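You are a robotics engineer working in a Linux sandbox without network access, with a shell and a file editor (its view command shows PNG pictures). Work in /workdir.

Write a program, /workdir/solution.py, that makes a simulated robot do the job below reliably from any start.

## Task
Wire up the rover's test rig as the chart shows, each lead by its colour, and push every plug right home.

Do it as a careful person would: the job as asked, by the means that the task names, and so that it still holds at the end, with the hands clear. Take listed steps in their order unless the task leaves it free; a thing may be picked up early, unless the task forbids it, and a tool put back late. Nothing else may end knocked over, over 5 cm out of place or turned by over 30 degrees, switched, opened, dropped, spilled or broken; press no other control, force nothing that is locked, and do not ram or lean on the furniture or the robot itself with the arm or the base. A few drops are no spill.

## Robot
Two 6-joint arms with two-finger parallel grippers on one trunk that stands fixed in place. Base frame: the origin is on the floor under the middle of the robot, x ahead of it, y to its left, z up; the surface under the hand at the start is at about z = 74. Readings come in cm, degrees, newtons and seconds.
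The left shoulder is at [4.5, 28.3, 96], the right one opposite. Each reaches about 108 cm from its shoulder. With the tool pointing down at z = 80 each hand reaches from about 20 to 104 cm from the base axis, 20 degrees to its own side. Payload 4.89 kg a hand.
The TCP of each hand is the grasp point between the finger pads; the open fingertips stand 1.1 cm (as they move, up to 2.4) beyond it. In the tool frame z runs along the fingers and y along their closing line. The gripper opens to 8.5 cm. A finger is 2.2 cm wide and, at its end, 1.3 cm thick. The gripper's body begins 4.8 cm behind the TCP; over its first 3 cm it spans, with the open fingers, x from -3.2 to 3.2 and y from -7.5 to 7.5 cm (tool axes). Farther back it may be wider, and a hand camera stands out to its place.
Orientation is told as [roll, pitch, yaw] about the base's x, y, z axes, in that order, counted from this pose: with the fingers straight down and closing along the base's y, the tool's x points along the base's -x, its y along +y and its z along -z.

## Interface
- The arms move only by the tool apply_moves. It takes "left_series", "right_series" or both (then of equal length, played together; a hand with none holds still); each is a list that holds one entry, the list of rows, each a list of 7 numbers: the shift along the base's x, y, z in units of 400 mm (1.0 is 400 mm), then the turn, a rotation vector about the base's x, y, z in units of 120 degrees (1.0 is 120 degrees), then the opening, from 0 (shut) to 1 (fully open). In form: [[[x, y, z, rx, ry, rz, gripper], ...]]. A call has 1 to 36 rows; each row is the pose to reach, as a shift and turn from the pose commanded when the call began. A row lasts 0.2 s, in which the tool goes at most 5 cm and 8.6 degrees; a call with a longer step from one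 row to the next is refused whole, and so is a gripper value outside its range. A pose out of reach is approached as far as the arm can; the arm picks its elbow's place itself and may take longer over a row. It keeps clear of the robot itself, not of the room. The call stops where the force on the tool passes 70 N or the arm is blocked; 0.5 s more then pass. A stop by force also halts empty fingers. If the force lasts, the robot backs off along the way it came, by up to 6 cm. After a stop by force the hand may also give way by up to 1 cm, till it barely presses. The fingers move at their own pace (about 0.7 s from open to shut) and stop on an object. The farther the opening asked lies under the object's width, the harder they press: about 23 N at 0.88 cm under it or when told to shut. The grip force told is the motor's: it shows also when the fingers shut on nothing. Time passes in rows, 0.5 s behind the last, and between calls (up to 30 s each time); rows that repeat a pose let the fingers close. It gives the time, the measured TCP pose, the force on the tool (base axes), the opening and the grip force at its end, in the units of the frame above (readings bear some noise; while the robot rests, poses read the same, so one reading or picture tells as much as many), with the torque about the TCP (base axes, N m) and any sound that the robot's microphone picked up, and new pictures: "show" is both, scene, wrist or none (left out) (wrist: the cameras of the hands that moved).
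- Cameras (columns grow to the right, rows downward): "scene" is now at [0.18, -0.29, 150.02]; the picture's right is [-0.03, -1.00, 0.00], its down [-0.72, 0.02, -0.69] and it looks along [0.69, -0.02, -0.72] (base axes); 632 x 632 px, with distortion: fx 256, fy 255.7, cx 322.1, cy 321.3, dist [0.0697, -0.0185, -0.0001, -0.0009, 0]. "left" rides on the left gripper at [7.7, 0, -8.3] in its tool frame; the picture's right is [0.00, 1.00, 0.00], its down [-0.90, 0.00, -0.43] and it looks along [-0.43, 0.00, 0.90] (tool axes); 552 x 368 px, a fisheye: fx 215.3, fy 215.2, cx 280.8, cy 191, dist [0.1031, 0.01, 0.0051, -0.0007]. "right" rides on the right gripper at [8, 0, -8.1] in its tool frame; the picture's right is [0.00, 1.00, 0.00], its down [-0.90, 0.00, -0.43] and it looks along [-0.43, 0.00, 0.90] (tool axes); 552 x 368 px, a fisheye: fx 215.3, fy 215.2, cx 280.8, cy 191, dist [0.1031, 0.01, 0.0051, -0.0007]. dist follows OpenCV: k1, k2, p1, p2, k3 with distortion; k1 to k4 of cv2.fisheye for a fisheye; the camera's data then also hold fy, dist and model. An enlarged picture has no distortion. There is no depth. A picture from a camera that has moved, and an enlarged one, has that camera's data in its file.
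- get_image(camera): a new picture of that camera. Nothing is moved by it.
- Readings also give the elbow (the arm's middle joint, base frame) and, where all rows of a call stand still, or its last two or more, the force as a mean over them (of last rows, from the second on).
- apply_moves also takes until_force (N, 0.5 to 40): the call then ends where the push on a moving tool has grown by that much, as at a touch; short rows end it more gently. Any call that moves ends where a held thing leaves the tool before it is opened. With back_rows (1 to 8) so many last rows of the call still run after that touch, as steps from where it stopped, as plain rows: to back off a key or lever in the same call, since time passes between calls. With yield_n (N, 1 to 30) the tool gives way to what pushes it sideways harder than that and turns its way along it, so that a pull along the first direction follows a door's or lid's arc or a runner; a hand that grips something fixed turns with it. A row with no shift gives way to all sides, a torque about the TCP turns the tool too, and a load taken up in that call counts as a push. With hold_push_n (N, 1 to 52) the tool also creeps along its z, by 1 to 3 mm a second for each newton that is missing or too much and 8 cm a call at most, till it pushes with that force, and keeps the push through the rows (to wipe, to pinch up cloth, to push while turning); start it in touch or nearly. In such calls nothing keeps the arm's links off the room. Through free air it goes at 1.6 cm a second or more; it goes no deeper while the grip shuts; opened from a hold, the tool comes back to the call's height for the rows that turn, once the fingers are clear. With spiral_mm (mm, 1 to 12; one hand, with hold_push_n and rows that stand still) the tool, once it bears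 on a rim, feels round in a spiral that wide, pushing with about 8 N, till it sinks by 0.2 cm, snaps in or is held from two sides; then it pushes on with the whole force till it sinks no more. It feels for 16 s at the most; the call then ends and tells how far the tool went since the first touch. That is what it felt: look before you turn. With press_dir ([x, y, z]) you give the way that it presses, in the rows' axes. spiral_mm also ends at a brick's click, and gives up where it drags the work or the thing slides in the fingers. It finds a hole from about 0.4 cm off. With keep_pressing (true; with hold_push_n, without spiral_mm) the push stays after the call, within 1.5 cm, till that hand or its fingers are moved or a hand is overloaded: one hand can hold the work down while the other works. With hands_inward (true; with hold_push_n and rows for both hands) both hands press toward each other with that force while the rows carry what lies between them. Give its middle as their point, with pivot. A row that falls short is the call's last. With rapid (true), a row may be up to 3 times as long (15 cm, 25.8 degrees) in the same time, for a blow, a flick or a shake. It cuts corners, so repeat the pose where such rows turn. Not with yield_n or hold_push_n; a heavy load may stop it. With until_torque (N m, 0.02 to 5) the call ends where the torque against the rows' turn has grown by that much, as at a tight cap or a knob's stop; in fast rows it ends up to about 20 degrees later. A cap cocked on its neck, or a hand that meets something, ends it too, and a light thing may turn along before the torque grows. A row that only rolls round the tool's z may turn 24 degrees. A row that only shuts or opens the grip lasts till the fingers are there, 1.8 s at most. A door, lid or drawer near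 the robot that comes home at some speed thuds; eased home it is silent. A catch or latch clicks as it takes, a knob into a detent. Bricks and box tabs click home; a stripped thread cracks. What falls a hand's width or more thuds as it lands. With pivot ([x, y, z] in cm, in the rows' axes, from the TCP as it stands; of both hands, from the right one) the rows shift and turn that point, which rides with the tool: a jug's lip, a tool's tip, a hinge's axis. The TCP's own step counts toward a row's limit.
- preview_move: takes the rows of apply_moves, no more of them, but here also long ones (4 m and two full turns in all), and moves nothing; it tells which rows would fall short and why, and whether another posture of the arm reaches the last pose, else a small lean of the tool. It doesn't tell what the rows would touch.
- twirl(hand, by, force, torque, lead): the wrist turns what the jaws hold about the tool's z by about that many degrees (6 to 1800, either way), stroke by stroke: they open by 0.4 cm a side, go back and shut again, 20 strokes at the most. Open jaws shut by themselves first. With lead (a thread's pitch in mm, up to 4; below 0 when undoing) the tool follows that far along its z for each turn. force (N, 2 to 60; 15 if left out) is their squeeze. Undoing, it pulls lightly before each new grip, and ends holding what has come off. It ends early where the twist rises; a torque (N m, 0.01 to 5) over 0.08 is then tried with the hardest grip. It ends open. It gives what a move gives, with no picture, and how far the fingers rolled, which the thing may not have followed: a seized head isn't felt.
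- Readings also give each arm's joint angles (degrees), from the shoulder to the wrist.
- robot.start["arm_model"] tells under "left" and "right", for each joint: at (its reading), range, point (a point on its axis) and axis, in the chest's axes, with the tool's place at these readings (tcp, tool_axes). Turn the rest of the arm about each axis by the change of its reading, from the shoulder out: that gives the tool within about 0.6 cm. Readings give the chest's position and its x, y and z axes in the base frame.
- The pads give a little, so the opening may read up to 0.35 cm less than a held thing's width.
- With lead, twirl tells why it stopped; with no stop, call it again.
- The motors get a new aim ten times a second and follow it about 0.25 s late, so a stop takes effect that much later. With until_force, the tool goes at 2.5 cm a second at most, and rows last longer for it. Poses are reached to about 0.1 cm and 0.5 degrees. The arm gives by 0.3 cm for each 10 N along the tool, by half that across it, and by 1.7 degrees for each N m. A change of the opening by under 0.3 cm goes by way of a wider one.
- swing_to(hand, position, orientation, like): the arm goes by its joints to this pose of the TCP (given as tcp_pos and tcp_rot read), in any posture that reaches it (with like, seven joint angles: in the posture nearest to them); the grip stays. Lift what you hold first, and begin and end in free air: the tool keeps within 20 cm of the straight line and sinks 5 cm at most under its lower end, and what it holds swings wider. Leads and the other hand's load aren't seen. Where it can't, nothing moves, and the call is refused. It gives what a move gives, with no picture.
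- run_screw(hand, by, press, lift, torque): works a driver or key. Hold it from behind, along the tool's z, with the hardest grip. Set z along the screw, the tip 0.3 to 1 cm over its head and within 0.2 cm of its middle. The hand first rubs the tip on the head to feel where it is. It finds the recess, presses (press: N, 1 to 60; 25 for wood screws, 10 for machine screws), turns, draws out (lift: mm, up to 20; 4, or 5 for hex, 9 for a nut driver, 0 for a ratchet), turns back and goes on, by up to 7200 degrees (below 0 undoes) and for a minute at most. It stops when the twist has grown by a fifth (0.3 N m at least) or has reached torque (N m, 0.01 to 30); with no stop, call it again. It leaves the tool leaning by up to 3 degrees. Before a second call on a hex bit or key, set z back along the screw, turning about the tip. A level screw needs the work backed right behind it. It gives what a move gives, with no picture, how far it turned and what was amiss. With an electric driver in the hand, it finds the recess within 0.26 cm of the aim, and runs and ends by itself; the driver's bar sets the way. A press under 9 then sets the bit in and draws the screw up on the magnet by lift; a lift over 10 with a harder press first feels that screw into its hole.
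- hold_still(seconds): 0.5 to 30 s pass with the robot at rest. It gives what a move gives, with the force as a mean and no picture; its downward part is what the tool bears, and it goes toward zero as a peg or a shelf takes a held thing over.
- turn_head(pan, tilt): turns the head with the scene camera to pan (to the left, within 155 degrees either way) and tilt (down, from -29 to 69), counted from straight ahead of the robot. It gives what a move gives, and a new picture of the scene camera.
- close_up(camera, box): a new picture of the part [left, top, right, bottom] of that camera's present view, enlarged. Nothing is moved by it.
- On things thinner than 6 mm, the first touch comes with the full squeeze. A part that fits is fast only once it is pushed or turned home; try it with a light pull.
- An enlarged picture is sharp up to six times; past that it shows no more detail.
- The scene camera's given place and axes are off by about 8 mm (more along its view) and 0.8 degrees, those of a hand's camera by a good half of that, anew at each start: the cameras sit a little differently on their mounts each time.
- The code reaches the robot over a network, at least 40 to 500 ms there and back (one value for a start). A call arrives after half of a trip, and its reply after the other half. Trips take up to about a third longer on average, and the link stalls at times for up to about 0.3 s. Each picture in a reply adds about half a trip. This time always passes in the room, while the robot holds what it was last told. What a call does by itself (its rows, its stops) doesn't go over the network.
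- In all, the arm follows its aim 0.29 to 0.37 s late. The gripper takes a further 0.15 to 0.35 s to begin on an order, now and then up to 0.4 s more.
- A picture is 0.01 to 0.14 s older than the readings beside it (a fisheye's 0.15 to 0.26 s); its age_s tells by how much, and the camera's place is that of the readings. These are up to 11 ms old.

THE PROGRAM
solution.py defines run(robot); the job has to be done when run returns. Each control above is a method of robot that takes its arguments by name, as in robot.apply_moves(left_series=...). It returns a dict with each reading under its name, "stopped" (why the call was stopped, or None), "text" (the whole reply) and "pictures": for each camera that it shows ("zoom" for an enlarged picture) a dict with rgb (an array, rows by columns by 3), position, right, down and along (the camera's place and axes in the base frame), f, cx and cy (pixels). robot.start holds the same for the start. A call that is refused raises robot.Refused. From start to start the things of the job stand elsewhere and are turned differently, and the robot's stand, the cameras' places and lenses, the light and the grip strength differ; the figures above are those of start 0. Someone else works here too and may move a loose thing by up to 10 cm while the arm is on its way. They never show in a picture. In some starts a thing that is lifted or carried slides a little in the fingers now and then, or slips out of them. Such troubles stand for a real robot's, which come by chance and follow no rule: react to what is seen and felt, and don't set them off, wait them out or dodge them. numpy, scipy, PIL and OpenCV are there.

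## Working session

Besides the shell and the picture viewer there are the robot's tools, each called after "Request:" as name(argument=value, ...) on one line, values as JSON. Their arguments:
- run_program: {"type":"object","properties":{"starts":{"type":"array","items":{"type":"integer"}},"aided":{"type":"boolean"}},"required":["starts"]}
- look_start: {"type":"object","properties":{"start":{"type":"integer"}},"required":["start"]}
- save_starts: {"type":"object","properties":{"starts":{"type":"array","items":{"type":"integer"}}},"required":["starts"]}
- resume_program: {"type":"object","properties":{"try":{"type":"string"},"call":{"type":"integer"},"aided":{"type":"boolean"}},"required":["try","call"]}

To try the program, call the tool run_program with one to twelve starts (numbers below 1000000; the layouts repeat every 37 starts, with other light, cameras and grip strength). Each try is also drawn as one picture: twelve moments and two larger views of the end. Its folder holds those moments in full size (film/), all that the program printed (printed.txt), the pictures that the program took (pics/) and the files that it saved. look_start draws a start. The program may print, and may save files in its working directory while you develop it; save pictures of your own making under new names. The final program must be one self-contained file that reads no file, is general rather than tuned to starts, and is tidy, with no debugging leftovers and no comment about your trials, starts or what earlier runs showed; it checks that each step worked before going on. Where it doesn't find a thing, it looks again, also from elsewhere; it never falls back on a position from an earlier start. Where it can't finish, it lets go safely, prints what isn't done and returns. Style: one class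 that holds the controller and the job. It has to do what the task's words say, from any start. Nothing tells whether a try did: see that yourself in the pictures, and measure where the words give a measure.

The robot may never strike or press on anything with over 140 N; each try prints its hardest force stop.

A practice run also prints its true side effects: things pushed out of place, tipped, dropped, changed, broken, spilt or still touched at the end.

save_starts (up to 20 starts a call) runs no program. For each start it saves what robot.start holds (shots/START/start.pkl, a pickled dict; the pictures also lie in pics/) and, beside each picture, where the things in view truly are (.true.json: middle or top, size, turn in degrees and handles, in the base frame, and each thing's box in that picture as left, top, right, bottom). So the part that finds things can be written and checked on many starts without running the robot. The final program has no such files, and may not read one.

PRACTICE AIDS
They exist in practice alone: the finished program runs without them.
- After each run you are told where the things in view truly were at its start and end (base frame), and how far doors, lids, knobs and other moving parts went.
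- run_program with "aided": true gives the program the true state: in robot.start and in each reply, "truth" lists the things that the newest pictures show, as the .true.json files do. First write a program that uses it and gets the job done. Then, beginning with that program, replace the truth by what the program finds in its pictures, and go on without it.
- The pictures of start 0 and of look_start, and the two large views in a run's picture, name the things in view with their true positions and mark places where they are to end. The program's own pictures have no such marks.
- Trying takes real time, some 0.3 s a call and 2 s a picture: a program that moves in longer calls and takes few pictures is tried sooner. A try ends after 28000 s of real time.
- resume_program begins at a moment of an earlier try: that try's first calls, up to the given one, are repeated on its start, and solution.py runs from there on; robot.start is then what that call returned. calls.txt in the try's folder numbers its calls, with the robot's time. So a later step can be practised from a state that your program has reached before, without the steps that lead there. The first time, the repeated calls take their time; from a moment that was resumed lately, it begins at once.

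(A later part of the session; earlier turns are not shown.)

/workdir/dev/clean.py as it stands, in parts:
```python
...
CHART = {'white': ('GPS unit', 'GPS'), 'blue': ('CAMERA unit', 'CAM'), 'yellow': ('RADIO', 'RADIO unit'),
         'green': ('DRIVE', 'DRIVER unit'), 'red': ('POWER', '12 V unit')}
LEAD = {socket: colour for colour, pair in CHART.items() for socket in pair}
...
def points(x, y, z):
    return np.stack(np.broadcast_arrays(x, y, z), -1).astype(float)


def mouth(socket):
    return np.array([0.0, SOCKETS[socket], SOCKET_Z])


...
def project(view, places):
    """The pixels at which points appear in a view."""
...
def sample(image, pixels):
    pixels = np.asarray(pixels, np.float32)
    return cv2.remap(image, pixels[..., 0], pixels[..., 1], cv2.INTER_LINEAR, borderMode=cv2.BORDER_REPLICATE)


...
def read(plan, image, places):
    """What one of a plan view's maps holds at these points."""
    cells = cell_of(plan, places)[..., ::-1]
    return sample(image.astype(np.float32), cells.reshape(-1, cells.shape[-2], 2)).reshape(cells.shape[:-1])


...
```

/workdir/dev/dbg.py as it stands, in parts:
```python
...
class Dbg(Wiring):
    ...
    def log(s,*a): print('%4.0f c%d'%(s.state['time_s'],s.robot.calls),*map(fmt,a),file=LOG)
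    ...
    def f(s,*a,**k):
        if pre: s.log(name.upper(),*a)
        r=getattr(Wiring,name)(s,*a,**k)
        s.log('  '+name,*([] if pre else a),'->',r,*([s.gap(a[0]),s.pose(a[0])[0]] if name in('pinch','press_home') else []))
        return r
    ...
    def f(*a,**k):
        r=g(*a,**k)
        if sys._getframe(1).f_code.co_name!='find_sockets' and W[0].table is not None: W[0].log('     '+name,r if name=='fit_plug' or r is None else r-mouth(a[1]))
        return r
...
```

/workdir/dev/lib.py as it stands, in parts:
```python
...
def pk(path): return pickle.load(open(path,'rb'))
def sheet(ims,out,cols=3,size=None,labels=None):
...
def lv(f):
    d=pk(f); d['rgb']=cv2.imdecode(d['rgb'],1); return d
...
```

```bash
cd /workdir; cat > dev/brief.sh <<'E'
#!/bin/bash
# brief.sh run_dir  : compact story
grep -v "pic \|fit_plug\|press_home\|fetch ->\|find_socket\|until_force:[0-9]*\.[0-9]\|-> None$" /workdir/runs/$1/log.txt | sed -e 's/survey \([0-9]*\) .*/survey \1/' -e 's/stopped in row \([0-9]*\) ([a-z]* hand):/STOP\1/' -e 's/the force on the tool changed by as much as was asked; the comm[a-z ]*/force/' -e 's/<pic>//' -e 's/  */ /g' | cut -c1-${2:-200}
E
chmod +x dev/brief.sh; dev/brief.sh 011_start13 | grep -v "refit\|survey\|heard: snap" | head -90
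```

```text
 50 c30 sight scene True 10 [84.51 1.48 73.96 -0.17] {left:[-0.18 0.21 0.29 0.19 -0.37 -0.11] right:[-0.26 0.48 -0.64 -0.21 -0.24 -0.28] scene:[ 0.91 0. 0.71 0.13 -0.5 0.09]}
 50 c31 FETCH 12 V unit r[ -6.5 -28.62] y-15 s0.81
 57 c33 hover right 0 r[ -6.49 -28.6 ] y-13 s0.90 err[ 0.14 -0.11 0.01] tyaw-13 tilt90 {} hem False
 67 c39 pinch right [ -6.61 -28.58 0.65] -13.03 0 0.14 -> True 1.78 [ -6.55 -28.65 2.48]
 94 c56 FETCH DRIVER unit g[-7.25 -6.25] y-6 s0.79
 100 c58 hover right 0 g[-7.52 -6.25] y-5 s0.90 err[ 0.02 -0.06 0.01] tyaw-5 tilt90 {} hem False
 110 c64 pinch right [-7.64 -6.24 0.65] -5.25 0 0.14 -> True 1.79 [-7.75 -6.26 2.61]
 144 c82 FETCH DRIVE g[-6.38 -0.62] y33 s0.76
 150 c84 hover right 0 g[-6.64 -0.83] y30 s0.89 err[0.1 0.04 0.01] tyaw31 tilt90 {} hem False
 160 c90 pinch right [-6.74 -0.89 0.65] 30.38 0 0.14 -> True 1.81 [-6.68 -0.83 2.56]
 189 c107 FETCH GPS unit w[-8.62 12. ] y-9 s0.76
 194 c109 hover left 0 w[-8.8 11.85] y-7 s0.79 err[ 0.1 -0.04 0.01] tyaw-7 tilt90 {} hem False
 204 c115 pinch left [-8.92 11.87 0.65] -7.09 0 0.14 -> True 1.80 [-8.97 11.9 2.61]
 234 c132 FETCH CAMERA unit b[-18.5 13.62] y9 s0.88
 239 c134 hover left 0 b[-18.7 13.48] y10 s0.92 err[0.1 0.01 0.01] tyaw10 tilt90 {} hem False
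 249 c140 pinch left [-18.82 13.46 0.65] 9.81 0 0.14 -> True 1.79 [-18.79 13.45 2.47]
 282 c158 FETCH GPS w[-6.75 3.88] y-48 s0.78
 287 c160 hover left 0 w[-7.03 3.77] y-42 s0.85 err[ 0.06 -0. -0.09] tyaw-43 tilt88 {} hem False
 297 c166 pinch left [-7.11 3.85 0.65] -42.28 0 0.14 -> True 1.79 [-7.02 3.74 2.53]
 325 c182 FETCH RADIO y[ -6.5 -11.5] y15 s0.77
 330 c184 hover right 0 y[ -6.67 -11.54] y15 s0.91 err[0.15 0. 0.01] tyaw15 tilt90 {} hem False
 340 c190 pinch right [ -6.79 -11.57 0.65] 14.94 0 0.14 -> True 1.83 [ -6.78 -11.57 2.52]
 373 c208 FETCH CAM b[-6.5 6.62] y-21 s0.83
 378 c210 hover left 0 b[-6.62 6.44] y-23 s0.86 err[ 0.16 -0.04 0.01] tyaw-23 tilt90 {white:[0.02 1.75 1.95]} hem False
 378 c210 TOW left 0 b[-6.62 6.44] y-23 s0.86 CAM
 378 c210 free_spot b[-6.62 6.44] y-23 s0.86 -22.98 CAM left 0 -> [-9. 3. 0.65]
 388 c215 mv l {until_force:4} ([-15.35 10.17 2.82] R[ 0.1 0. -22.8]) F [0.1 0. 2.8] gap 1.35 STOP6 force
 389 c216 pinch left [-15.34 10.19 0.2 ] -22.98 0 0.06 -> True 0.16 [-15.37 10.17 2.85]
 391 c217 mv l {until_force:5} ([-15.99 8.95 3.31] R[ 0.3 -0.5 -22.7]) F [ 2.7 -0.29 0.6 ] gap 0.16 STOP7 force
 400 c223 FETCH CAM b[-6.25 6.5 ] y-24 s0.72
 405 c225 hover left 0 b[-6.59 6.47] y-27 s0.73 err[ 0.09 -0.01 0.01] tyaw-26 tilt90 {white:[0.23 1.33 1.7 ]} hem False
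 405 c225 TOW left 0 b[-6.59 6.47] y-27 s0.73 CAM
 405 c225 free_spot b[-6.59 6.47] y-27 s0.73 -26.74 CAM left 0 -> [-9. 3. 0.65]
 414 c230 mv l {until_force:4} ([-14.22 10.11 2.85] R[ -0. 0.5 -23.3]) F [-0.8 -0.4 0. ] gap 1.40 STOP7 force
 416 c231 pinch left [-14.26 10.13 0.2 ] -23.74 0 0.06 -> True 0.00 [-14.22 10.11 2.86]
 427 c238 FETCH CAM b[-6.12 6.5 ] y-24 s0.71
 432 c240 hover left 0 b[-6.54 6.55] y-28 s0.72 err[ 0.05 -0.03 0.01] tyaw-27 tilt90 {white:[0.27 1.32 1.83]} hem False
 432 c240 TOW left 0 b[-6.54 6.55] y-28 s0.72 CAM
 432 c240 free_spot b[-6.54 6.55] y-28 s0.72 -27.85 CAM left 0 -> [-9. 3. 0.65]
 439 c243 mv l {until_force:4} ([-14.18 10.24 2.83] R[ 0.1 -0.1 -21.9]) F [-1.1 -0. 2.6] gap 1.40 STOP7 force
 440 c244 pinch left [-14.18 10.26 0.2 ] -21.85 0 0.06 -> True 0.00 [-14.18 10.24 2.84]
 452 c251 FETCH RADIO unit y[ -2.38 -15.88] y24 s0.75
 457 c253 hover right 0 y[ -2.63 -15.89] y25 s0.90 err[ 0.07 -0.04 -0.09] tyaw26 tilt89 {} hem True
 457 c253 TOW right 0 y[ -2.63 -15.89] y25 s0.90 RADIO unit
 457 c253 free_spot y[ -2.63 -15.89] y25 s0.90 0.00 RADIO unit right 0 -> [ -8. -14. 0.65]
 468 c259 pinch right [ -6.24 -17.6 0.5 ] 25.34 0 0.06 -> True 0.23 [ -6.13 -17.62 2.46]
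 480 c266 FETCH POWER r[ -5.12 -14.88] y15 s0.77
 485 c268 hover right 0 r[ -5.25 -14.84] y16 s0.91 err[0.12 0.05 0.01] tyaw16 tilt90 {yellow:[0. 0.73 1.54]} hem True
 485 c268 TOW right 0 r[ -5.25 -14.84] y16 s0.91 POWER
 485 c268 free_spot r[ -5.25 -14.84] y16 s0.91 0.00 POWER right 0 -> [-10. -10. 0.65]
 494 c273 mv r {until_force:4} ([ -9.14 -16.06 2.87] R[-0.1 -0.1 16.3]) F [-0. 0.5 1.7] gap 1.42 STOP7 force
 496 c274 pinch right [ -9.08 -15.98 0.5 ] 16.49 0 0.06 -> True 0.23 [ -9.14 -16.06 2.9 ]
 508 c281 FETCH CAM b[-6.12 6.62] y-24 s0.69
 514 c283 hover left 0 b[-6.48 6.56] y-28 s0.71 err[ 0.11 -0.02 0.01] tyaw-27 tilt90 {white:[0.49 1.29 1.55]} hem False
 522 c288 mv l {until_force:4} ([-6.5 6.74 4.28] R[ -0.1 0. -28.3]) F [-0.6 -0.6 1.3] gap 2.62 STOP6 force
 523 c289 pinch left [-6.58 6.62 0.65] -28.28 0 0.48 -> False 2.62 [-6.49 6.83 10.29]
 523 c289 TOW left 0 b[-6.48 6.56] y-28 s0.71 CAM
 523 c289 free_spot b[-6.48 6.56] y-28 s0.71 -28.28 CAM left 0 -> [-9. 3. 0.65]
 530 c293 mv l {until_force:4} ([-13.56 10.02 2.83] R[ -0.3 0.1 -25.4]) F [0.3 0.3 1. ] gap 1.41 STOP6 force
 532 c294 pinch left [-13.64 10.12 0.2 ] -25.28 0 0.06 -> True 0.01 [-13.57 10.02 2.83]
 543 c301 FETCH RADIO unit y[-8.88 -5.25] y57 s0.63
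 548 c303 hover right 0 y[-8.91 -5.15] y54 s0.82 err[ 0.07 0.08 -0.09] tyaw55 tilt89 {red:[0. 0. 0.1] green:[1.13 1.35 2.36] white:[0. 0.03 1.47]} hem True
 548 c303 TOW right 0 y[-8.91 -5.15] y54 s0.82 RADIO unit
 548 c303 free_spot y[-8.91 -5.15] y54 s0.82 54.33 RADIO unit right 0 -> [ -8. -14. 0.65]
 559 c309 pinch right [-12.89 -12.01 0.2 ] 69.33 0 0.06 -> True 0.32 [-12.97 -12.07 2.47]
 572 c316 FETCH CAM b[-6. 6.75] y-21 s0.68
 576 c318 hover left 0 b[-6.41 6.66] y-27 s0.69 err[ 0.07 -0.02 0.01] tyaw-26 tilt90 {white:[0.5 1.35 1.46]} hem False
 576 c318 TOW left 0 b[-6.41 6.66] y-27 s0.69 CAM
 576 c318 free_spot b[-6.41 6.66] y-27 s0.69 -26.78 CAM left 0 -> [-9. 3. 0.65]
 586 c323 mv l {until_force:4} ([-13.61 10.08 2.85] R[ 0.2 0.1 -23.7]) F [-0.6 -0. 1.1] gap 1.43 STOP7 force
 587 c324 pinch left [-13.65 10.05 0.2 ] -23.78 0 0.06 -> True 0.00 [-13.62 10.08 2.87]
 599 c331 FETCH POWER r[ -6.25 -18.12] y6 s0.72
 603 c333 hover right 0 r[ -6.77 -18.06] y10 s0.91 err[ 0.09 -0.06 0.01] tyaw10 tilt90 {yellow:[0. 1.38 2.79]} hem True
 603 c333 TOW right 0 r[ -6.77 -18.06] y10 s0.91 POWER
 603 c333 free_spot r[ -6.77 -18.06] y10 s0.91 10.09 POWER right 0 -> [-10. -13. 0.65]
 613 c338 mv r {until_force:4} ([-16.26 -22.07 2.83] R[ 0.1 0.1 34. ]) F [-0.3 -0.2 2. ] gap 1.44 STOP6 force
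 614 c339 pinch right [-16.27 -22.05 0.2 ] 34.09 0 0.06 -> True 0.35 [-16.26 -22.06 2.84]
 619 c341 mv r {until_force:3} ([-19.57 -16.95 2.86] R[ 0.1 0.1 34. ]) F [ 0.9 -0.4 0.3] gap 0.35 STOP1 force
 626 c346 FETCH RADIO unit y[ -4. -13.38] y12 s0.77
 631 c348 hover right 0 y[ -4.39 -13.35] y12 s0.92 err[ 0.13 -0.03 -0.09] tyaw12 tilt86 {} hem False
 641 c354 pinch right [ -4.51 -13.38 0.65] 12.15 0 0.14 -> True 1.78 [ -4.43 -13.37 2.51]
 670 c372 FETCH POWER r[ -6.38 -13.88] y12 s0.81
 675 c374 hover right 0 r[ -6.58 -13.8 ] y14 s0.83 err[ 0.09 -0. -0.09] tyaw13 tilt88 {yellow:[0.49 1.19 1.09]} hem False
 675 c374 TOW right 0 r[ -6.58 -13.8 ] y14 s0.83 POWER
 675 c374 free_spot r[ -6.58 -13.8 ] y14 s0.83 0.00 POWER right 0 -> [-11. -11. 0.65]
 684 c379 mv r {until_force:4} ([-10.28 -14.85 2.87] R[ 0.1 0. 17.2]) F [0.2 0.3 1.3] gap 1.39 STOP7 force
 685 c380 pinch right [-10.45 -14.81 0.5 ] 17.28 0 0.06 -> False 1.39 [-10.32 -14.84 8.84]
 688 c382 FETCH POWER r[ -6.5 -13.75] y18 s0.82
 693 c384 hover right 0 r[ -6.65 -13.74] y17 s0.86 err[ 0.12 0.05 -0.09] tyaw16 tilt90 {yellow:[0. 1.81 1.58]} hem False
 702 c390 pinch right [ -6.77 -13.78 0.65] 17.23 0 0.48 -> True 1.80 [ -6.64 -13.74 2.96]
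```

```bash
cd /workdir; cat > dev/story.py <<'E'
exec(open('/workdir/dev/tl.py').read())
import glob
def ortho(v,low=(-27,-38),high=(4,30),cell=.14,z=.65):
    g=points(np.arange(low[0],high[0],cell)[:,None],np.arange(low[1],high[1],cell),z)
    return np.clip(sample(v['rgb'],project(v,g))[::-1,::-1]*1.4,0,255).astype(np.uint8)
if __name__=='__main__':
    F=sorted(glob.glob('/workdir/runs/%s/*_survey.pkl'%sys.argv[1]))+glob.glob('/workdir/runs/%s/*_run.pkl'%sys.argv[1])
    F=eval('F[%s]'%sys.argv[2]) if len(sys.argv)>2 else F
    sheet([ortho(lv(f)) for f in F],'/workdir/dev/o.png',cols=4,labels=[f.split('/')[-1][:3] for f in F])
E
python3 dev/story.py 011_start13 :20
```

```text
(no output)
```

View /workdir/dev/o.png

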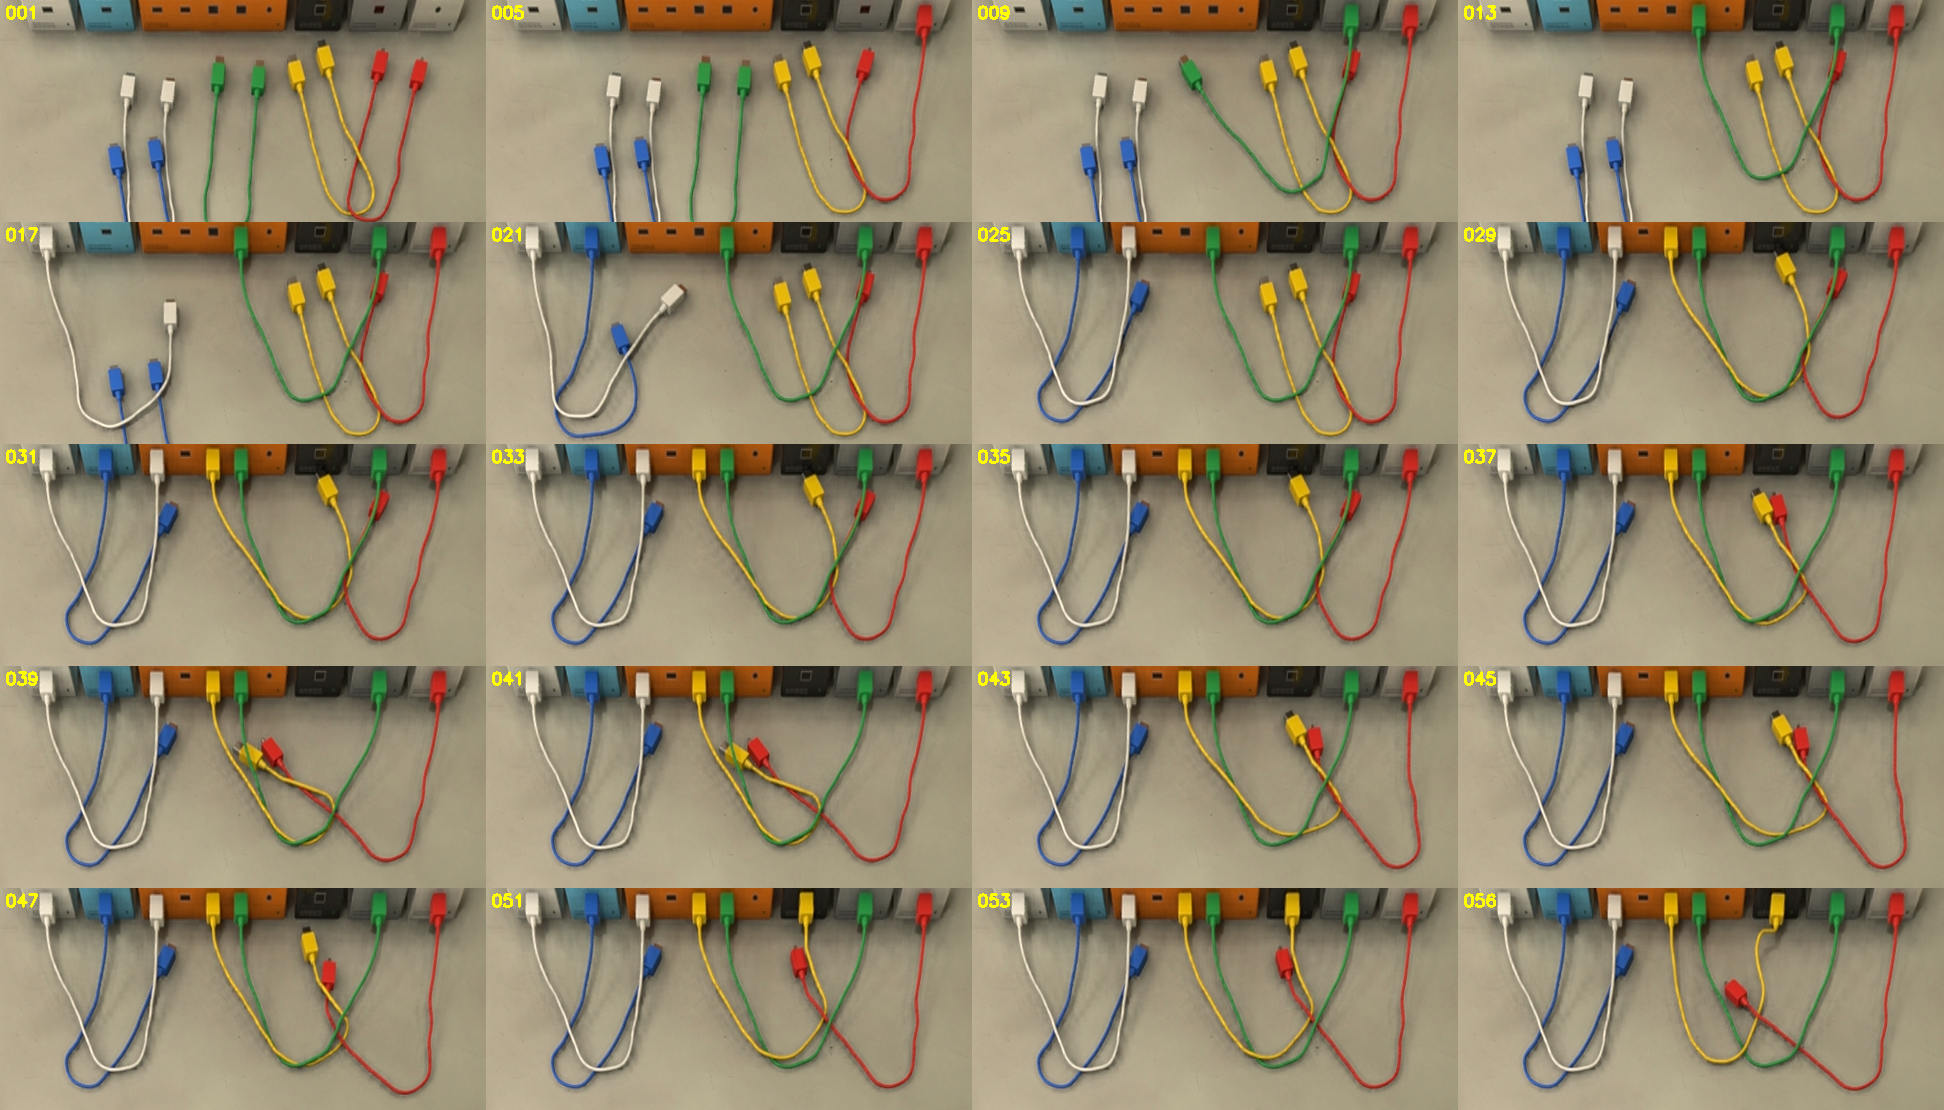

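```bash
cd /workdir; python3 dev/story.py 011_start3 :24; for s in 3 7 10 15; do echo == $s; grep -B0 "FETCH\|TOW\|LAY\|TOPPLE\|hover\b.*hem\|hover lost\|pinch.*False\|spiral\|pop\|refit None\|free_spot" runs/011_start$s/log.txt | awk '/FETCH/{if(buf~/TOW|LAY|TOPP|lost|False$|spiral|pop|None/)printf "%s",buf; buf=""} {buf=buf $0 "\n"} END{printf "%s",buf}' | grep -v "TOW" | sed -e 's/  */ /g' -e 's/err\[[^]]*\]//' -e 's/free_spot.*->/ tow\/spot/' | cut -c1-170; done
```

```text
== 3
 362 c201 FETCH GPS unit w[-3.25 11.12] y-3 s0.81
--
 369 c205 hover left 0 w[-4.57 11.07] y-3 s0.45  tyaw-4 tilt90 {} hem True
 369 c205  tow/spot [-8. 19. 0.65]
--
 430 c241 FETCH RADIO y[-8.88 -7.12] y3 s0.77
--
 435 c243 hover right 0 y[-9.03 -6.95] y7 s0.90  tyaw7 tilt90 {red:[0. 0. 0.6] green:[0. 0.42 1.39]} hem True
 435 c243  tow/spot [-15. -10. 0.65]
--
 501 c278 FETCH DRIVER unit g[-5.62 -4.5 ] y-168 s0.71
--
 506 c280 hover right 0 g[-5.51 -4.52] y6 s0.79  tyaw7 tilt90 {green:[0. 1.53 2.17]} hem False
 506 c280  tow/spot [-11. 2. 0.65]
--
 528 c291 FETCH DRIVER unit g[-9.62 -9. ] y-45 s0.82
--
 532 c293 hover right 0 g[-9.59 -9.05] y-44 s0.91  tyaw-44 tilt90 {} hem False
--
 550 c301  tow/spot [ -8. -18. 0.65]
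 550 c301 LAY_DOWN right [ -8. -18. 0.65] R[0. 0. 0.] 2.56
--
 561 c308 FETCH DRIVER unit g[ -7. -17.5] y-27 s0.63
--
 566 c310 hover right 0 g[ -7.47 -17.45] y-28 s0.80  tyaw-28 tilt83 {red:[1.73 2.81 3.73] yellow:[0.02 0. 1.3 ]} hem False
 566 c310  tow/spot [ -8. -23. 0.65]
--
 574 c314 pinch right [-15.26 -14.09 0.2 ] -21.56 0 0.06 -> False 1.39 [-15.47 -14.23 9.06]
--
 577 c316 FETCH DRIVER unit g[ -7. -17.5] y-27 s0.63
--
 582 c318 hover right 0 g[ -7.44 -17.4 ] y-27 s0.80  tyaw-27 tilt83 {red:[1.79 2.77 3.76] yellow:[0.01 0. 1.45]} hem False
--
 590 c323 pinch right [ -7.55 -17.35 0.65] -26.67 0 0.48 -> False 2.58 [ -7.54 -17.18 9.86]
 590 c323  tow/spot [ -8. -23. 0.65]
--
 600 c329 pinch right [-15.25 -14.09 0.2 ] -20.67 0 0.06 -> False 1.40 [-15.26 -14.14 9. ]
--
 603 c331 FETCH DRIVER unit g[ -7.25 -17.38] y-27 s0.64
--
 607 c333 hover right 0 g[ -7.61 -17.26] y-27 s0.79  tyaw-26 tilt84 {red:[1.7 2.41 4.68] yellow:[0. 0. 1.57]} hem False
 607 c333  tow/spot [ -8. -23. 0.65]
--
 629 c346 FETCH DRIVER unit g[ -8.38 -16.25] y0 s0.55
--
 634 c348 hover right 0 g[ -8.78 -16.05] y2 s0.78  tyaw2 tilt86 {red:[2.05 1.47 1.95] yellow:[0. 2.73 2.75]} hem False
 634 c348  tow/spot [ -8. -22. 0.65]
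--
 657 c360 mv r {} ([-27.75 -42.58 26.12] R[-0.1 0.1 0. ]) F [-0.5 0.8 0.7] gap 1.37 None heard: pop, pop, thud, thud
--
 667 c365 FETCH POWER r[ -4.38 -34.38] y-72 s0.84
--
 672 c367 hover right 0 r[ -4.56 -34.34] y-75 s0.87  tyaw-75 tilt90 {} hem False
--
 681 c373 pinch right [ -4.59 -34.23 0.65] -74.85 0 0.14 -> False 2.54 [ -4.51 -34.11 10.57]
 681 c373  tow/spot [-10. -33. 0.65]
--
 701 c386 FETCH POWER r[ -3.88 -33.75] y-63 s0.81
--
 705 c388 hover right 0 r[ -4.1 -33.74] y-67 s0.85  tyaw-67 tilt92 {} hem True
 705 c388  tow/spot [ -9. -34. 0.65]
--
 726 c401 FETCH POWER r[ -4. -33.88] y-66 s0.82
--
 731 c403 hover right 0 r[ -4.15 -33.83] y-68 s0.86  tyaw-68 tilt90 {} hem True
 731 c403  tow/spot [ -9. -34. 0.65]
--
 744 c410 mv r {until_force:5} ([ -6.55 -30.7 2.9 ] R[ 0.1 0.2 -28.9]) F [-0.4 0. -0.1] gap 0.33 stopped in row 4 (right hand): the force on the tool changed by as much a
--
 851 c469 FETCH DRIVER unit g[-11.88 -9.75] y75 s0.82
--
 856 c471 hover right 0 g[-12.06 -9.39] y72 s0.73  tyaw123 tilt90 {yellow:[0.01 0. 2.59] white:[0. 0.18 0.46]} hem False
--
 863 c475 TOPPLE right g[-12.06 -9.39] y72 s0.73 DRIVER unit 0
 863 c475  tow/spot [-17. -6. 0.65]
--
 931 c508 FETCH DRIVER unit g[-22.25 -36.38] y-75 s0.82
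--
 936 c510 hover right 0 g[-22.38 -36.31] y-72 s0.91  tyaw-72 tilt86 {} hem False
== 7
 176 c106 FETCH CAM b[-11.38 4.75] y-48 s0.84
--
 181 c108 hover left 0 b[-11.42 4.69] y-48 s0.92  tyaw-47 tilt90 {} hem False
--
 224 c136 mv l {hold_push_n:17 spiral_mm:5} ([-1.53 3.77 4.65] R[-0. 1.4 -0.2]) F [-2.7 -0.2 -0.5] gap 1.77 stopped in row 3 (left hand): it sank and bears again, or is h
--
 361 c216 FETCH RADIO y[-13.75 -13.75] y18 s0.67
--
 365 c218 hover left 0 y[-14.05 -13.79] y22 s0.82  tyaw22 tilt90 {green:[0.03 0.82 2.73]} hem True
 365 c218  tow/spot [ -9. -10. 0.65]
--
 471 c278 FETCH POWER r[ -4.38 -25.62] y-6 s0.83
--
 476 c280 hover right 14 r[ -4.52 -25.62] y-6 s0.92  tyaw-6 tilt90 {} hem True
 476 c280  tow/spot [-11. -21. 0.65]
--
 498 c293 FETCH POWER r[-10.25 -18.38] y33 s0.79
--
 504 c295 hover left 7 r[-10.4 -18.35] y33 s0.87  tyaw34 tilt90 {green:[0.59 0.21 0.58]} hem False
 504 c295  tow/spot [-10. -9. 0.65]
--
 529 c308 FETCH POWER r[-10.38 -6.12] y51 s0.84
--
 534 c310 hover left 7 r[-10.58 -6.14] y53 s0.90  tyaw54 tilt90 {} hem False
== 10
 132 c78 FETCH CAM b[-8.12 22.25] y-3 s0.85
--
 137 c80 hover right 14 b[-8.08 22.09] y-5 s0.91  tyaw-5 tilt90 {} hem False
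--
 163 c93  tow/spot [-8. 1. 0.65]
 163 c93 LAY_DOWN right [-8. 1. 0.65] R[ 0. -14. 0.] 2.74
--
 480 c280 FETCH DRIVER unit g[ -3.88 -12.25] y-6 s0.83
--
 485 c282 hover right 0 g[ -4.03 -12.17] y-5 s0.91  tyaw-4 tilt90 {yellow:[0. 0. 2.13]} hem True
 485 c282  tow/spot [ -8. -19. 0.65]
--
 507 c295 FETCH DRIVER unit g[ -6.62 -20.5 ] y-33 s0.65
--
 512 c297 hover right 0 g[ -6.59 -20.59] y-33 s0.87  tyaw-33 tilt90 {} hem False
== 15
 389 c227 FETCH CAM b[-2.25 14.75] y12 s0.79
--
 393 c229 hover left 0 b[-2.35 14.74] y11 s0.89  tyaw11 tilt90 {} hem True
 393 c229  tow/spot [-8. 14. 0.65]
--
 458 c267 FETCH CAMERA unit b[-3.88 20. ] y9 s0.87
--
 463 c269 hover left 0 b[-4.05 20. ] y9 s0.92  tyaw10 tilt90 {} hem True
 463 c269  tow/spot [-8. 15. 0.65]
--
 484 c282 FETCH CAMERA unit b[-4.5 17.12] y3 s0.88
--
 489 c284 hover left 0 b[-4.59 17.1 ] y3 s0.92  tyaw3 tilt90 {} hem False
```

View /workdir/dev/o.png

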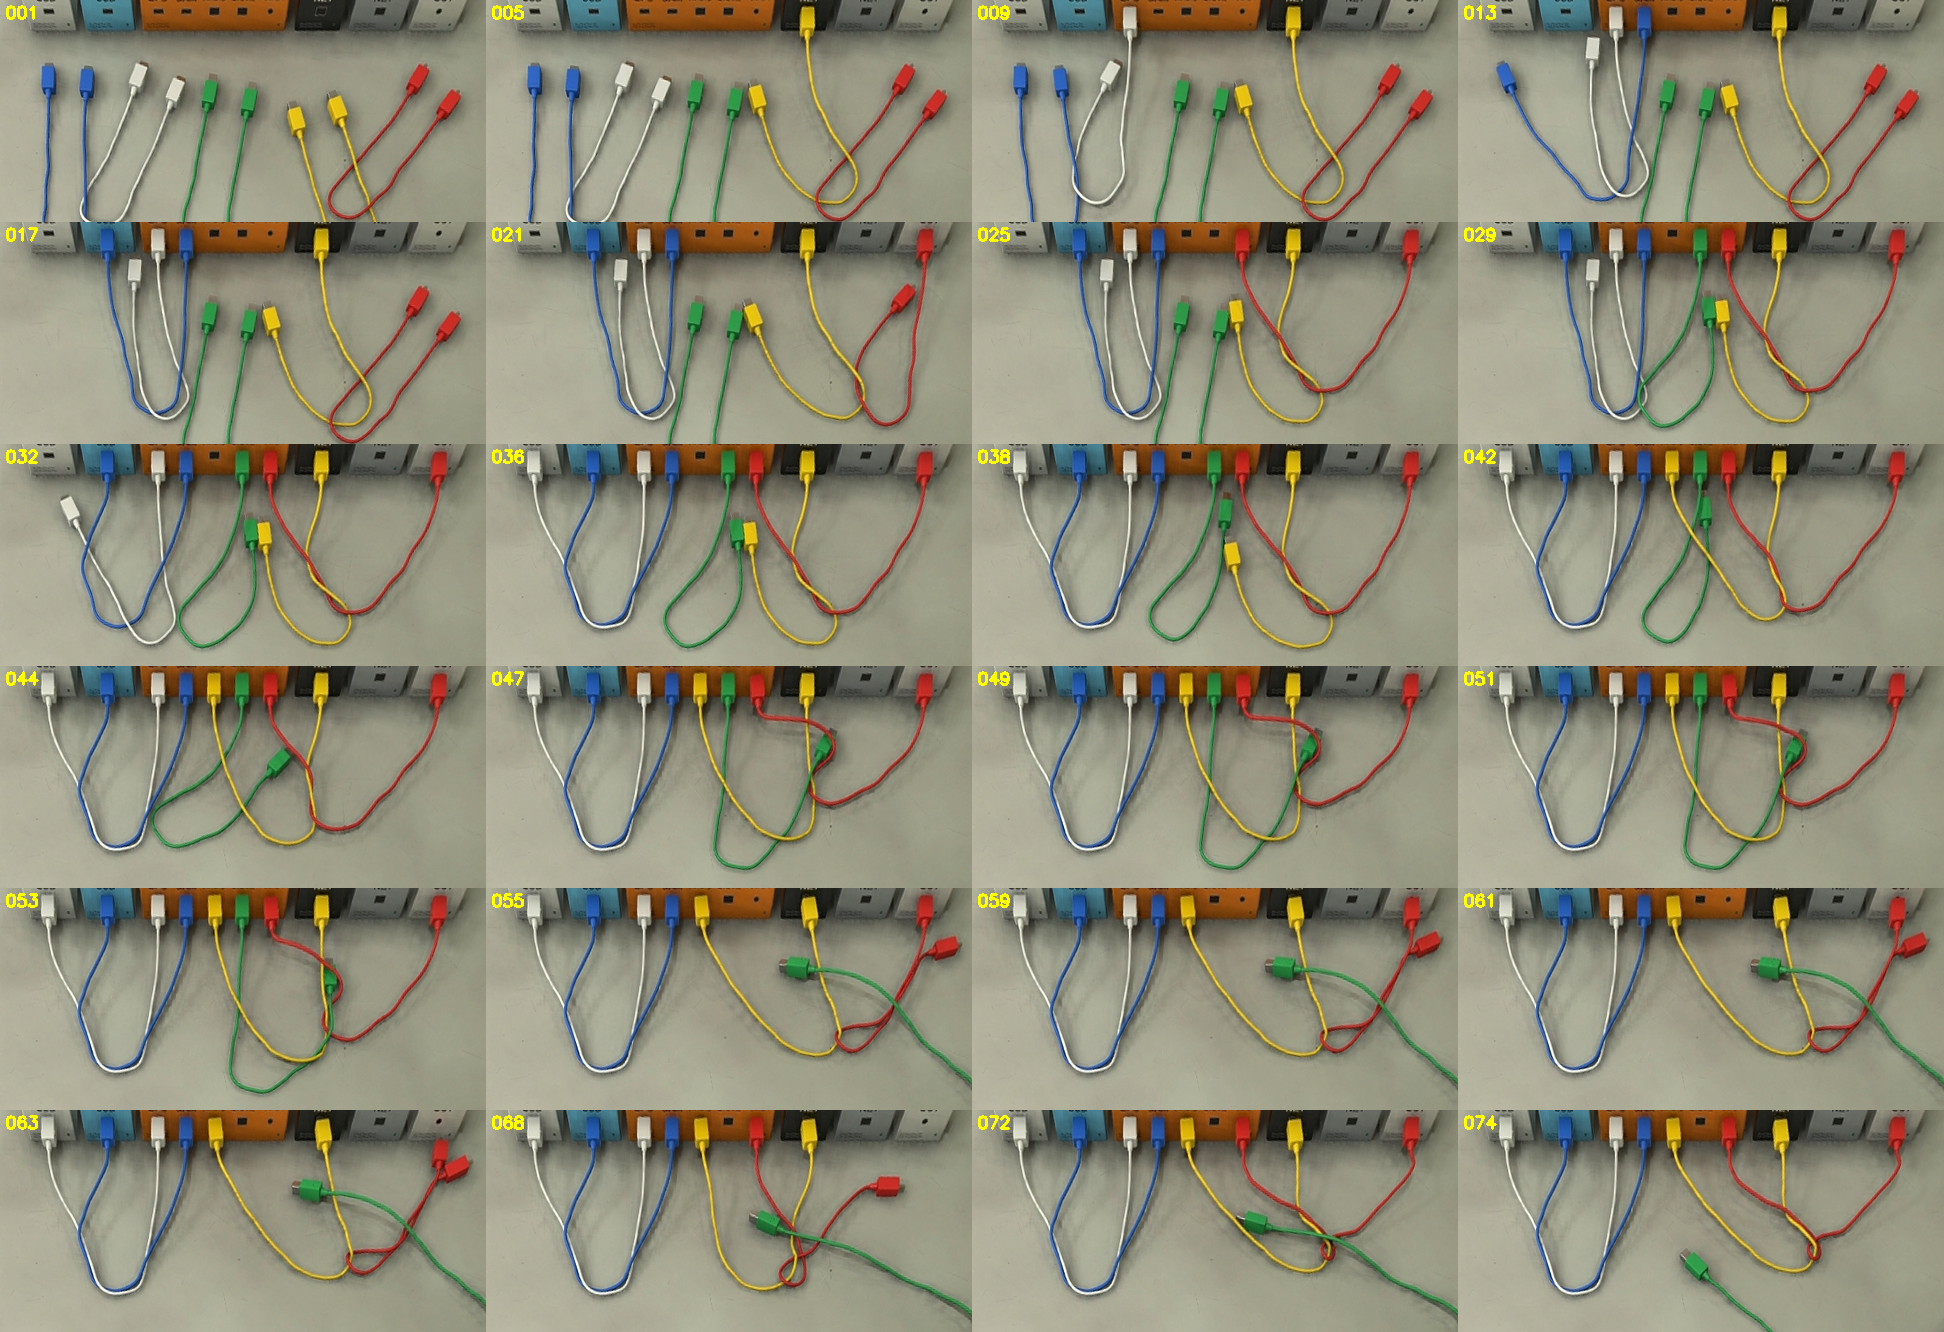

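```bash
cd /workdir; cat > dev/moves.py <<'E'
exec(open('/workdir/dev/tl.py').read())
import glob,re,pickle
D=[]
for d in sorted(sum([glob.glob('/workdir/runs/%s*'%r) for r in sys.argv[1:]],[])):
    F=sorted(glob.glob(d+'/*_survey.pkl'))+glob.glob(d+'/*_run.pkl')
    V=[pk(f) for f in F]
    for a,b,fa,fb in zip(V,V[1:],F,F[1:]):
        new=b['seated']-a['seated']
        if len(new)!=1 or len(a['plugs'])!=10 or len(b['plugs'])!=10: continue
        s=new.pop(); c=LEAD[s]; first=not (a['seated']&set(CHART[c]))
        A=[p for p in a['plugs'] if p['colour']==c]; B=[p for p in b['plugs'] if p['colour']==c]
        k=int(np.argmin([np.linalg.norm(p['place']-mouth(s)) for p in B]))
        foreign=[(p['colour'][0],(q['place']-p['place'])[:2].round(1)) for p,q in zip(a['plugs'],b['plugs']) if p['colour']!=c and np.linalg.norm(q['place']-p['place'])>1]
        D.append(dict(s=s,first=first,a=A[k],pa=A[1-k],pb=B[1-k],fa=fa,fb=fb))
        if first: print(d[-7:],'%-11s'%s,'from',A[k]['place'][:2].round(1),'y%4.0f'%A[k]['yaw'],'by',(B[k]['place']-A[k]['place'])[:2].round(1),'partner rel',(A[1-k]['place']-A[k]['place'])[:2].round(1),'moved',(B[1-k]['place']-A[1-k]['place'])[:2].round(1),'%4.0f'%(B[1-k]['yaw']-A[1-k]['yaw']),*['%s%s'%f for f in foreign])
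        elif foreign: print(d[-7:],s,'second',*['%s%s'%f for f in foreign])
pickle.dump(D,open('/workdir/dev/moves.pkl','wb'))
E
python3 dev/moves.py 011; grep -A16 "FETCH GPS unit" runs/011_start0/log.txt | tail -7 | cut -c1-200;  grep -A22 "FETCH CAMERA unit" runs/011_start11/log.txt | grep -v "pic\|fit_plug"| cut -c1-200
```

```text
_start0 DRIVE       from [-8.7 -1.6] y  10 by [ 7.2 -2.1] partner rel [ 1.  -5.5] moved [ 0.2 -0.2]    6
_start0 GPS         from [-7.7  3.9] y  15 by [6.2 3.7] partner rel [-1.5  5.4] moved [2.6 2.2]  -11
_start0 CAM         from [-13.   15.2] y   8 by [ 11.4 -11.4] partner rel [-0.8  5.5] moved [0.4 0.1]   27
_start0 RADIO       from [-10.2 -13.9] y  14 by [ 8.7 13.8] partner rel [ 1.4 -5.4] moved [0.6 0.1]  -50
_start0 POWER       from [ -9.  -25.5] y  22 by [ 7.5 17.9] partner rel [ 2.  -5.2] moved [0.6 0.4]  -59
start10 GPS         from [-7.8  5.3] y  18 by [6.3 2.2] partner rel [-1.8  5.3] moved [0.2 0.3]   -9
start10 12 V unit   from [-17.  -22.2] y  13 by [15.3 -8.4] partner rel [-1.2  5.5] moved [0.7 1. ]   45
start10 GPS unit second b[-0.7  2. ]
start10 CAMERA unit from [-7.4 27.5] y  38 by [  5.9 -13.1] partner rel [ -1.1 -24.5] moved [0. 0.]    8
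start10 RADIO unit  from [-17.6  -9.9] y -17 by [16.  -4.5] partner rel [1.7 5.3] moved [1.3 1.3]   29
start10 RADIO second g[1.6 0.1]
start10 DRIVE       from [-2.9 -6.5] y  -1 by [1.4 2.8] partner rel [-1.3 -5.7] moved [0. 0.]   -4
start11 DRIVE       from [-7.9 -2.2] y -20 by [ 6.4 -1.7] partner rel [-1.9 -5.3] moved [ 0.2 -0.2]    8
start11 GPS         from [-8.9  7.8] y  -6 by [ 7.5 -0.3] partner rel [0.6 5.6] moved [0. 0.]    0
start11 RADIO       from [ -9.2 -14.3] y -21 by [ 7.8 14.3] partner rel [-2.  -5.2] moved [0.2 0. ]  -17
start11 CAM         from [-7.9 19.5] y -14 by [  6.4 -15.8] partner rel [1.3 5.5] moved [ 0.5 -0.2]   42
start11 POWER       from [-15.1 -24.8] y  -4 by [13.6 17.1] partner rel [-0.4 -5.6] moved [0.6 0.1]  -55
start13 12 V unit   from [ -6.6 -28.5] y -13 by [ 5.2 -2. ] partner rel [1.3 5.4] moved [0.1 0. ]   -4
start13 DRIVER unit from [-7.5 -6.2] y  -5 by [  6.  -16.3] partner rel [0.5 5.6] moved [ 0.3 -0.3]   36
start13 GPS unit    from [-8.9 11.9] y  -7 by [ 7.3 10.6] partner rel [-0.7 -5.6] moved [ 0.  -0.3]    8
start13 CAMERA unit from [-18.8  13.5] y  10 by [17.2  1. ] partner rel [ 0.9 -5.5] moved [5.1 3. ]   12 w[ 2.5 -2.2]
start13 GPS second b[ 6.  -4.5]
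start13 RADIO       from [ -6.8 -11.5] y  15 by [ 5.3 11.6] partner rel [ 1.9 -4.1] moved [ 2.2 -0.2]    7
start13 RADIO unit second r[1.9 2.2]
start15 GPS unit    from [-12.7   6.9] y -21 by [11.2 15.5] partner rel [-1.6 -4.6] moved [ 0.2 -0. ]  -19 b[ 4.6 -0. ] b[ 1.8 -0.2]
start15 GPS second b[ 2.1 -0.2]
start15 DRIVE       from [-9.8 -3.7] y  -1 by [ 8.3 -0.1] partner rel [-0.1 -5.6] moved [-0.  -0.1]    2
start15 RADIO       from [ -5.8 -14.9] y -10 by [ 4.3 15. ] partner rel [-0.9 -5.5] moved [0.1 0.1]  -19
start15 POWER       from [-13.4 -25.9] y  -9 by [12.  18.2] partner rel [-0.8 -5.5] moved [ 0.4 -0. ]  -45
start15 CAM         from [-8.  14.2] y   6 by [  6.5 -10.4] partner rel [2.8 5.2] moved [1.1 0.5]    4
_start3 RADIO unit  from [-11.7 -17.3] y  20 by [10.1  2.7] partner rel [-1.5  5.7] moved [3.  3.5]    1
_start3 GPS         from [-9.1  5.3] y -23 by [7.6 2.2] partner rel [2.  5.2] moved [ 0.3 -0. ]   -8
_start3 CAM         from [-7.6 17.4] y   7 by [  6.1 -13.7] partner rel [0.3 5.6] moved [0.4 0. ]   23 w[3.4 0.4]
_start3 12 V unit   from [-10.9 -32.8] y -36 by [9.3 2.2] partner rel [3.5 4.3] moved [ 0.4 -0. ]  -11
_start3 DRIVE       from [-9.4  0.6] y -11 by [ 7.9 -4.5] partner rel [-1.1 -5.5] moved [ 1.9 -0.3]   18
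_start3 RADIO second g[0.3 1. ]
_start3 POWER second g[-4.3  4. ]
_start5 DRIVER unit from [-9.1 -5.4] y -17 by [  7.5 -17.2] partner rel [3.3 4.9] moved [ 0.6 -0.5]   67 w[-0.2 -1.1]
_start5 GPS         from [-9.   3.2] y  17 by [7.5 4.4] partner rel [0.2 6.6] moved [0.3 0.3]   -8
_start5 CAM         from [-9.1 14.2] y -11 by [  7.6 -10.5] partner rel [1.1 5.5] moved [0.4 0. ]   28
_start5 RADIO       from [ -5.7 -11.4] y  25 by [ 4.2 11.3] partner rel [ 2.4 -5. ] moved [0.3 0. ]  -11
_start5 POWER       from [ -6.8 -27.9] y   4 by [ 5.4 20.2] partner rel [ 0.4 -5.5] moved [0.3 0.2]  -43
_start7 GPS unit    from [-5.5  9.4] y -13 by [ 4.  13.1] partner rel [-1.3 -5.4] moved [0. 0.]    0
_start7 CAMERA unit from [-13.6  14.2] y -13 by [12.1  0.3] partner rel [-1.1 -5.1] moved [ 0.2 -0.6]   16
_start7 GPS second b[ 3.  -3.7]
_start7 12 V unit   from [ -5.4 -31. ] y -10 by [3.9 0.5] partner rel [0.7 5.4] moved [ 0.1 -0. ]   -1
_start7 DRIVER unit from [ -5.1 -14.2] y   1 by [ 3.6 -8.3] partner rel [-0.1  5.6] moved [ 0.4 -0.1]   21
_start7 RADIO       from [ -8.7 -11.4] y  12 by [ 7.2 11.3] partner rel [-2.1 -5.7] moved [ 4.6 -1.1]  -44
 266 c144      fit_plug fit0.56 [-0.06  0.01 -0.   -0.    0.    0.  ]
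 266 c144      fit_plug fit0.76 [-0.04 -0.01 -0.36  0.   -5.93 -0.  ]
 266 c144   refit ([-0.15 -0.04  2.15] R[-0.  -5.9  0. ]) err[ 0.06 -0.05  0.16] tyaw0 tilt107
 266 c144      find_socket [ 0.   -0.01  0.01]
 276 c149      mv l {until_force:16} ([-1.41 22.56  4.82] R[-0.1  6.6 -0.1]) F [-12.5   -1.11  -2.8 ] gap 1.79 None heard: snap
 277 c150      mv l {until_force:7.50} ([-1.39 22.56  4.82] R[ 0.1  6.3 -0.1]) F [ 0.5 -0.7 -2.9] gap 1.79 stopped in row 4 (left hand): the force on the tool changed by as much as was asked; the comm
 284 c155   press_home left -> None 2.60 [-1.3  22.55 11.79]
 551 c256 FETCH CAMERA unit b[-6.   24.88] y30 s0.85
 556 c258   hover left 0 b[-6.1  24.93] y32 s0.91 err[-0.03  0.18 -0.01] tyaw31 tilt90 {white:[0.   0.   1.63]} hem False
 564 c262   pinch left [-6.2  24.87  0.65] 31.76 0 0.48 -> True 1.82 [-6.21 24.84  2.87]
 564 c263   refit ([-0.14  0.14  2.22] R[0. 0. 0.]) err[ 0.    0.18 -0.11] tyaw31 tilt90
 578 c268   refit ([-0.13  0.1   2.22] R[-0.  0.  0.]) err[ 0.06  0.08 -0.09] tyaw-0 tilt91
 578 c268      find_socket [0.   0.04 0.04]
 588 c272      mv l {until_force:16} ([-1.43 14.43  5.  ] R[-0.4  0.9  0. ]) F [-9.41 -1.45 -2.7 ] gap 1.82 None heard: snap
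 590 c273      mv l {until_force:10.59} ([-1.42 14.42  4.99] R[-0.1  0.7 -0.1]) F [-1.6   1.01 -0.7 ] gap 1.82 stopped in row 5 (left hand): the force on the tool changed by as much as was asked; the 
 595 c276   press_home left -> None 2.55 [-1.44 14.42 11.96]
 595 c276   fetch -> True
 595 c276 INSPECT GPS unit
 597 c278   inspect -> True
 597 c278 INSPECT CAMERA unit
```

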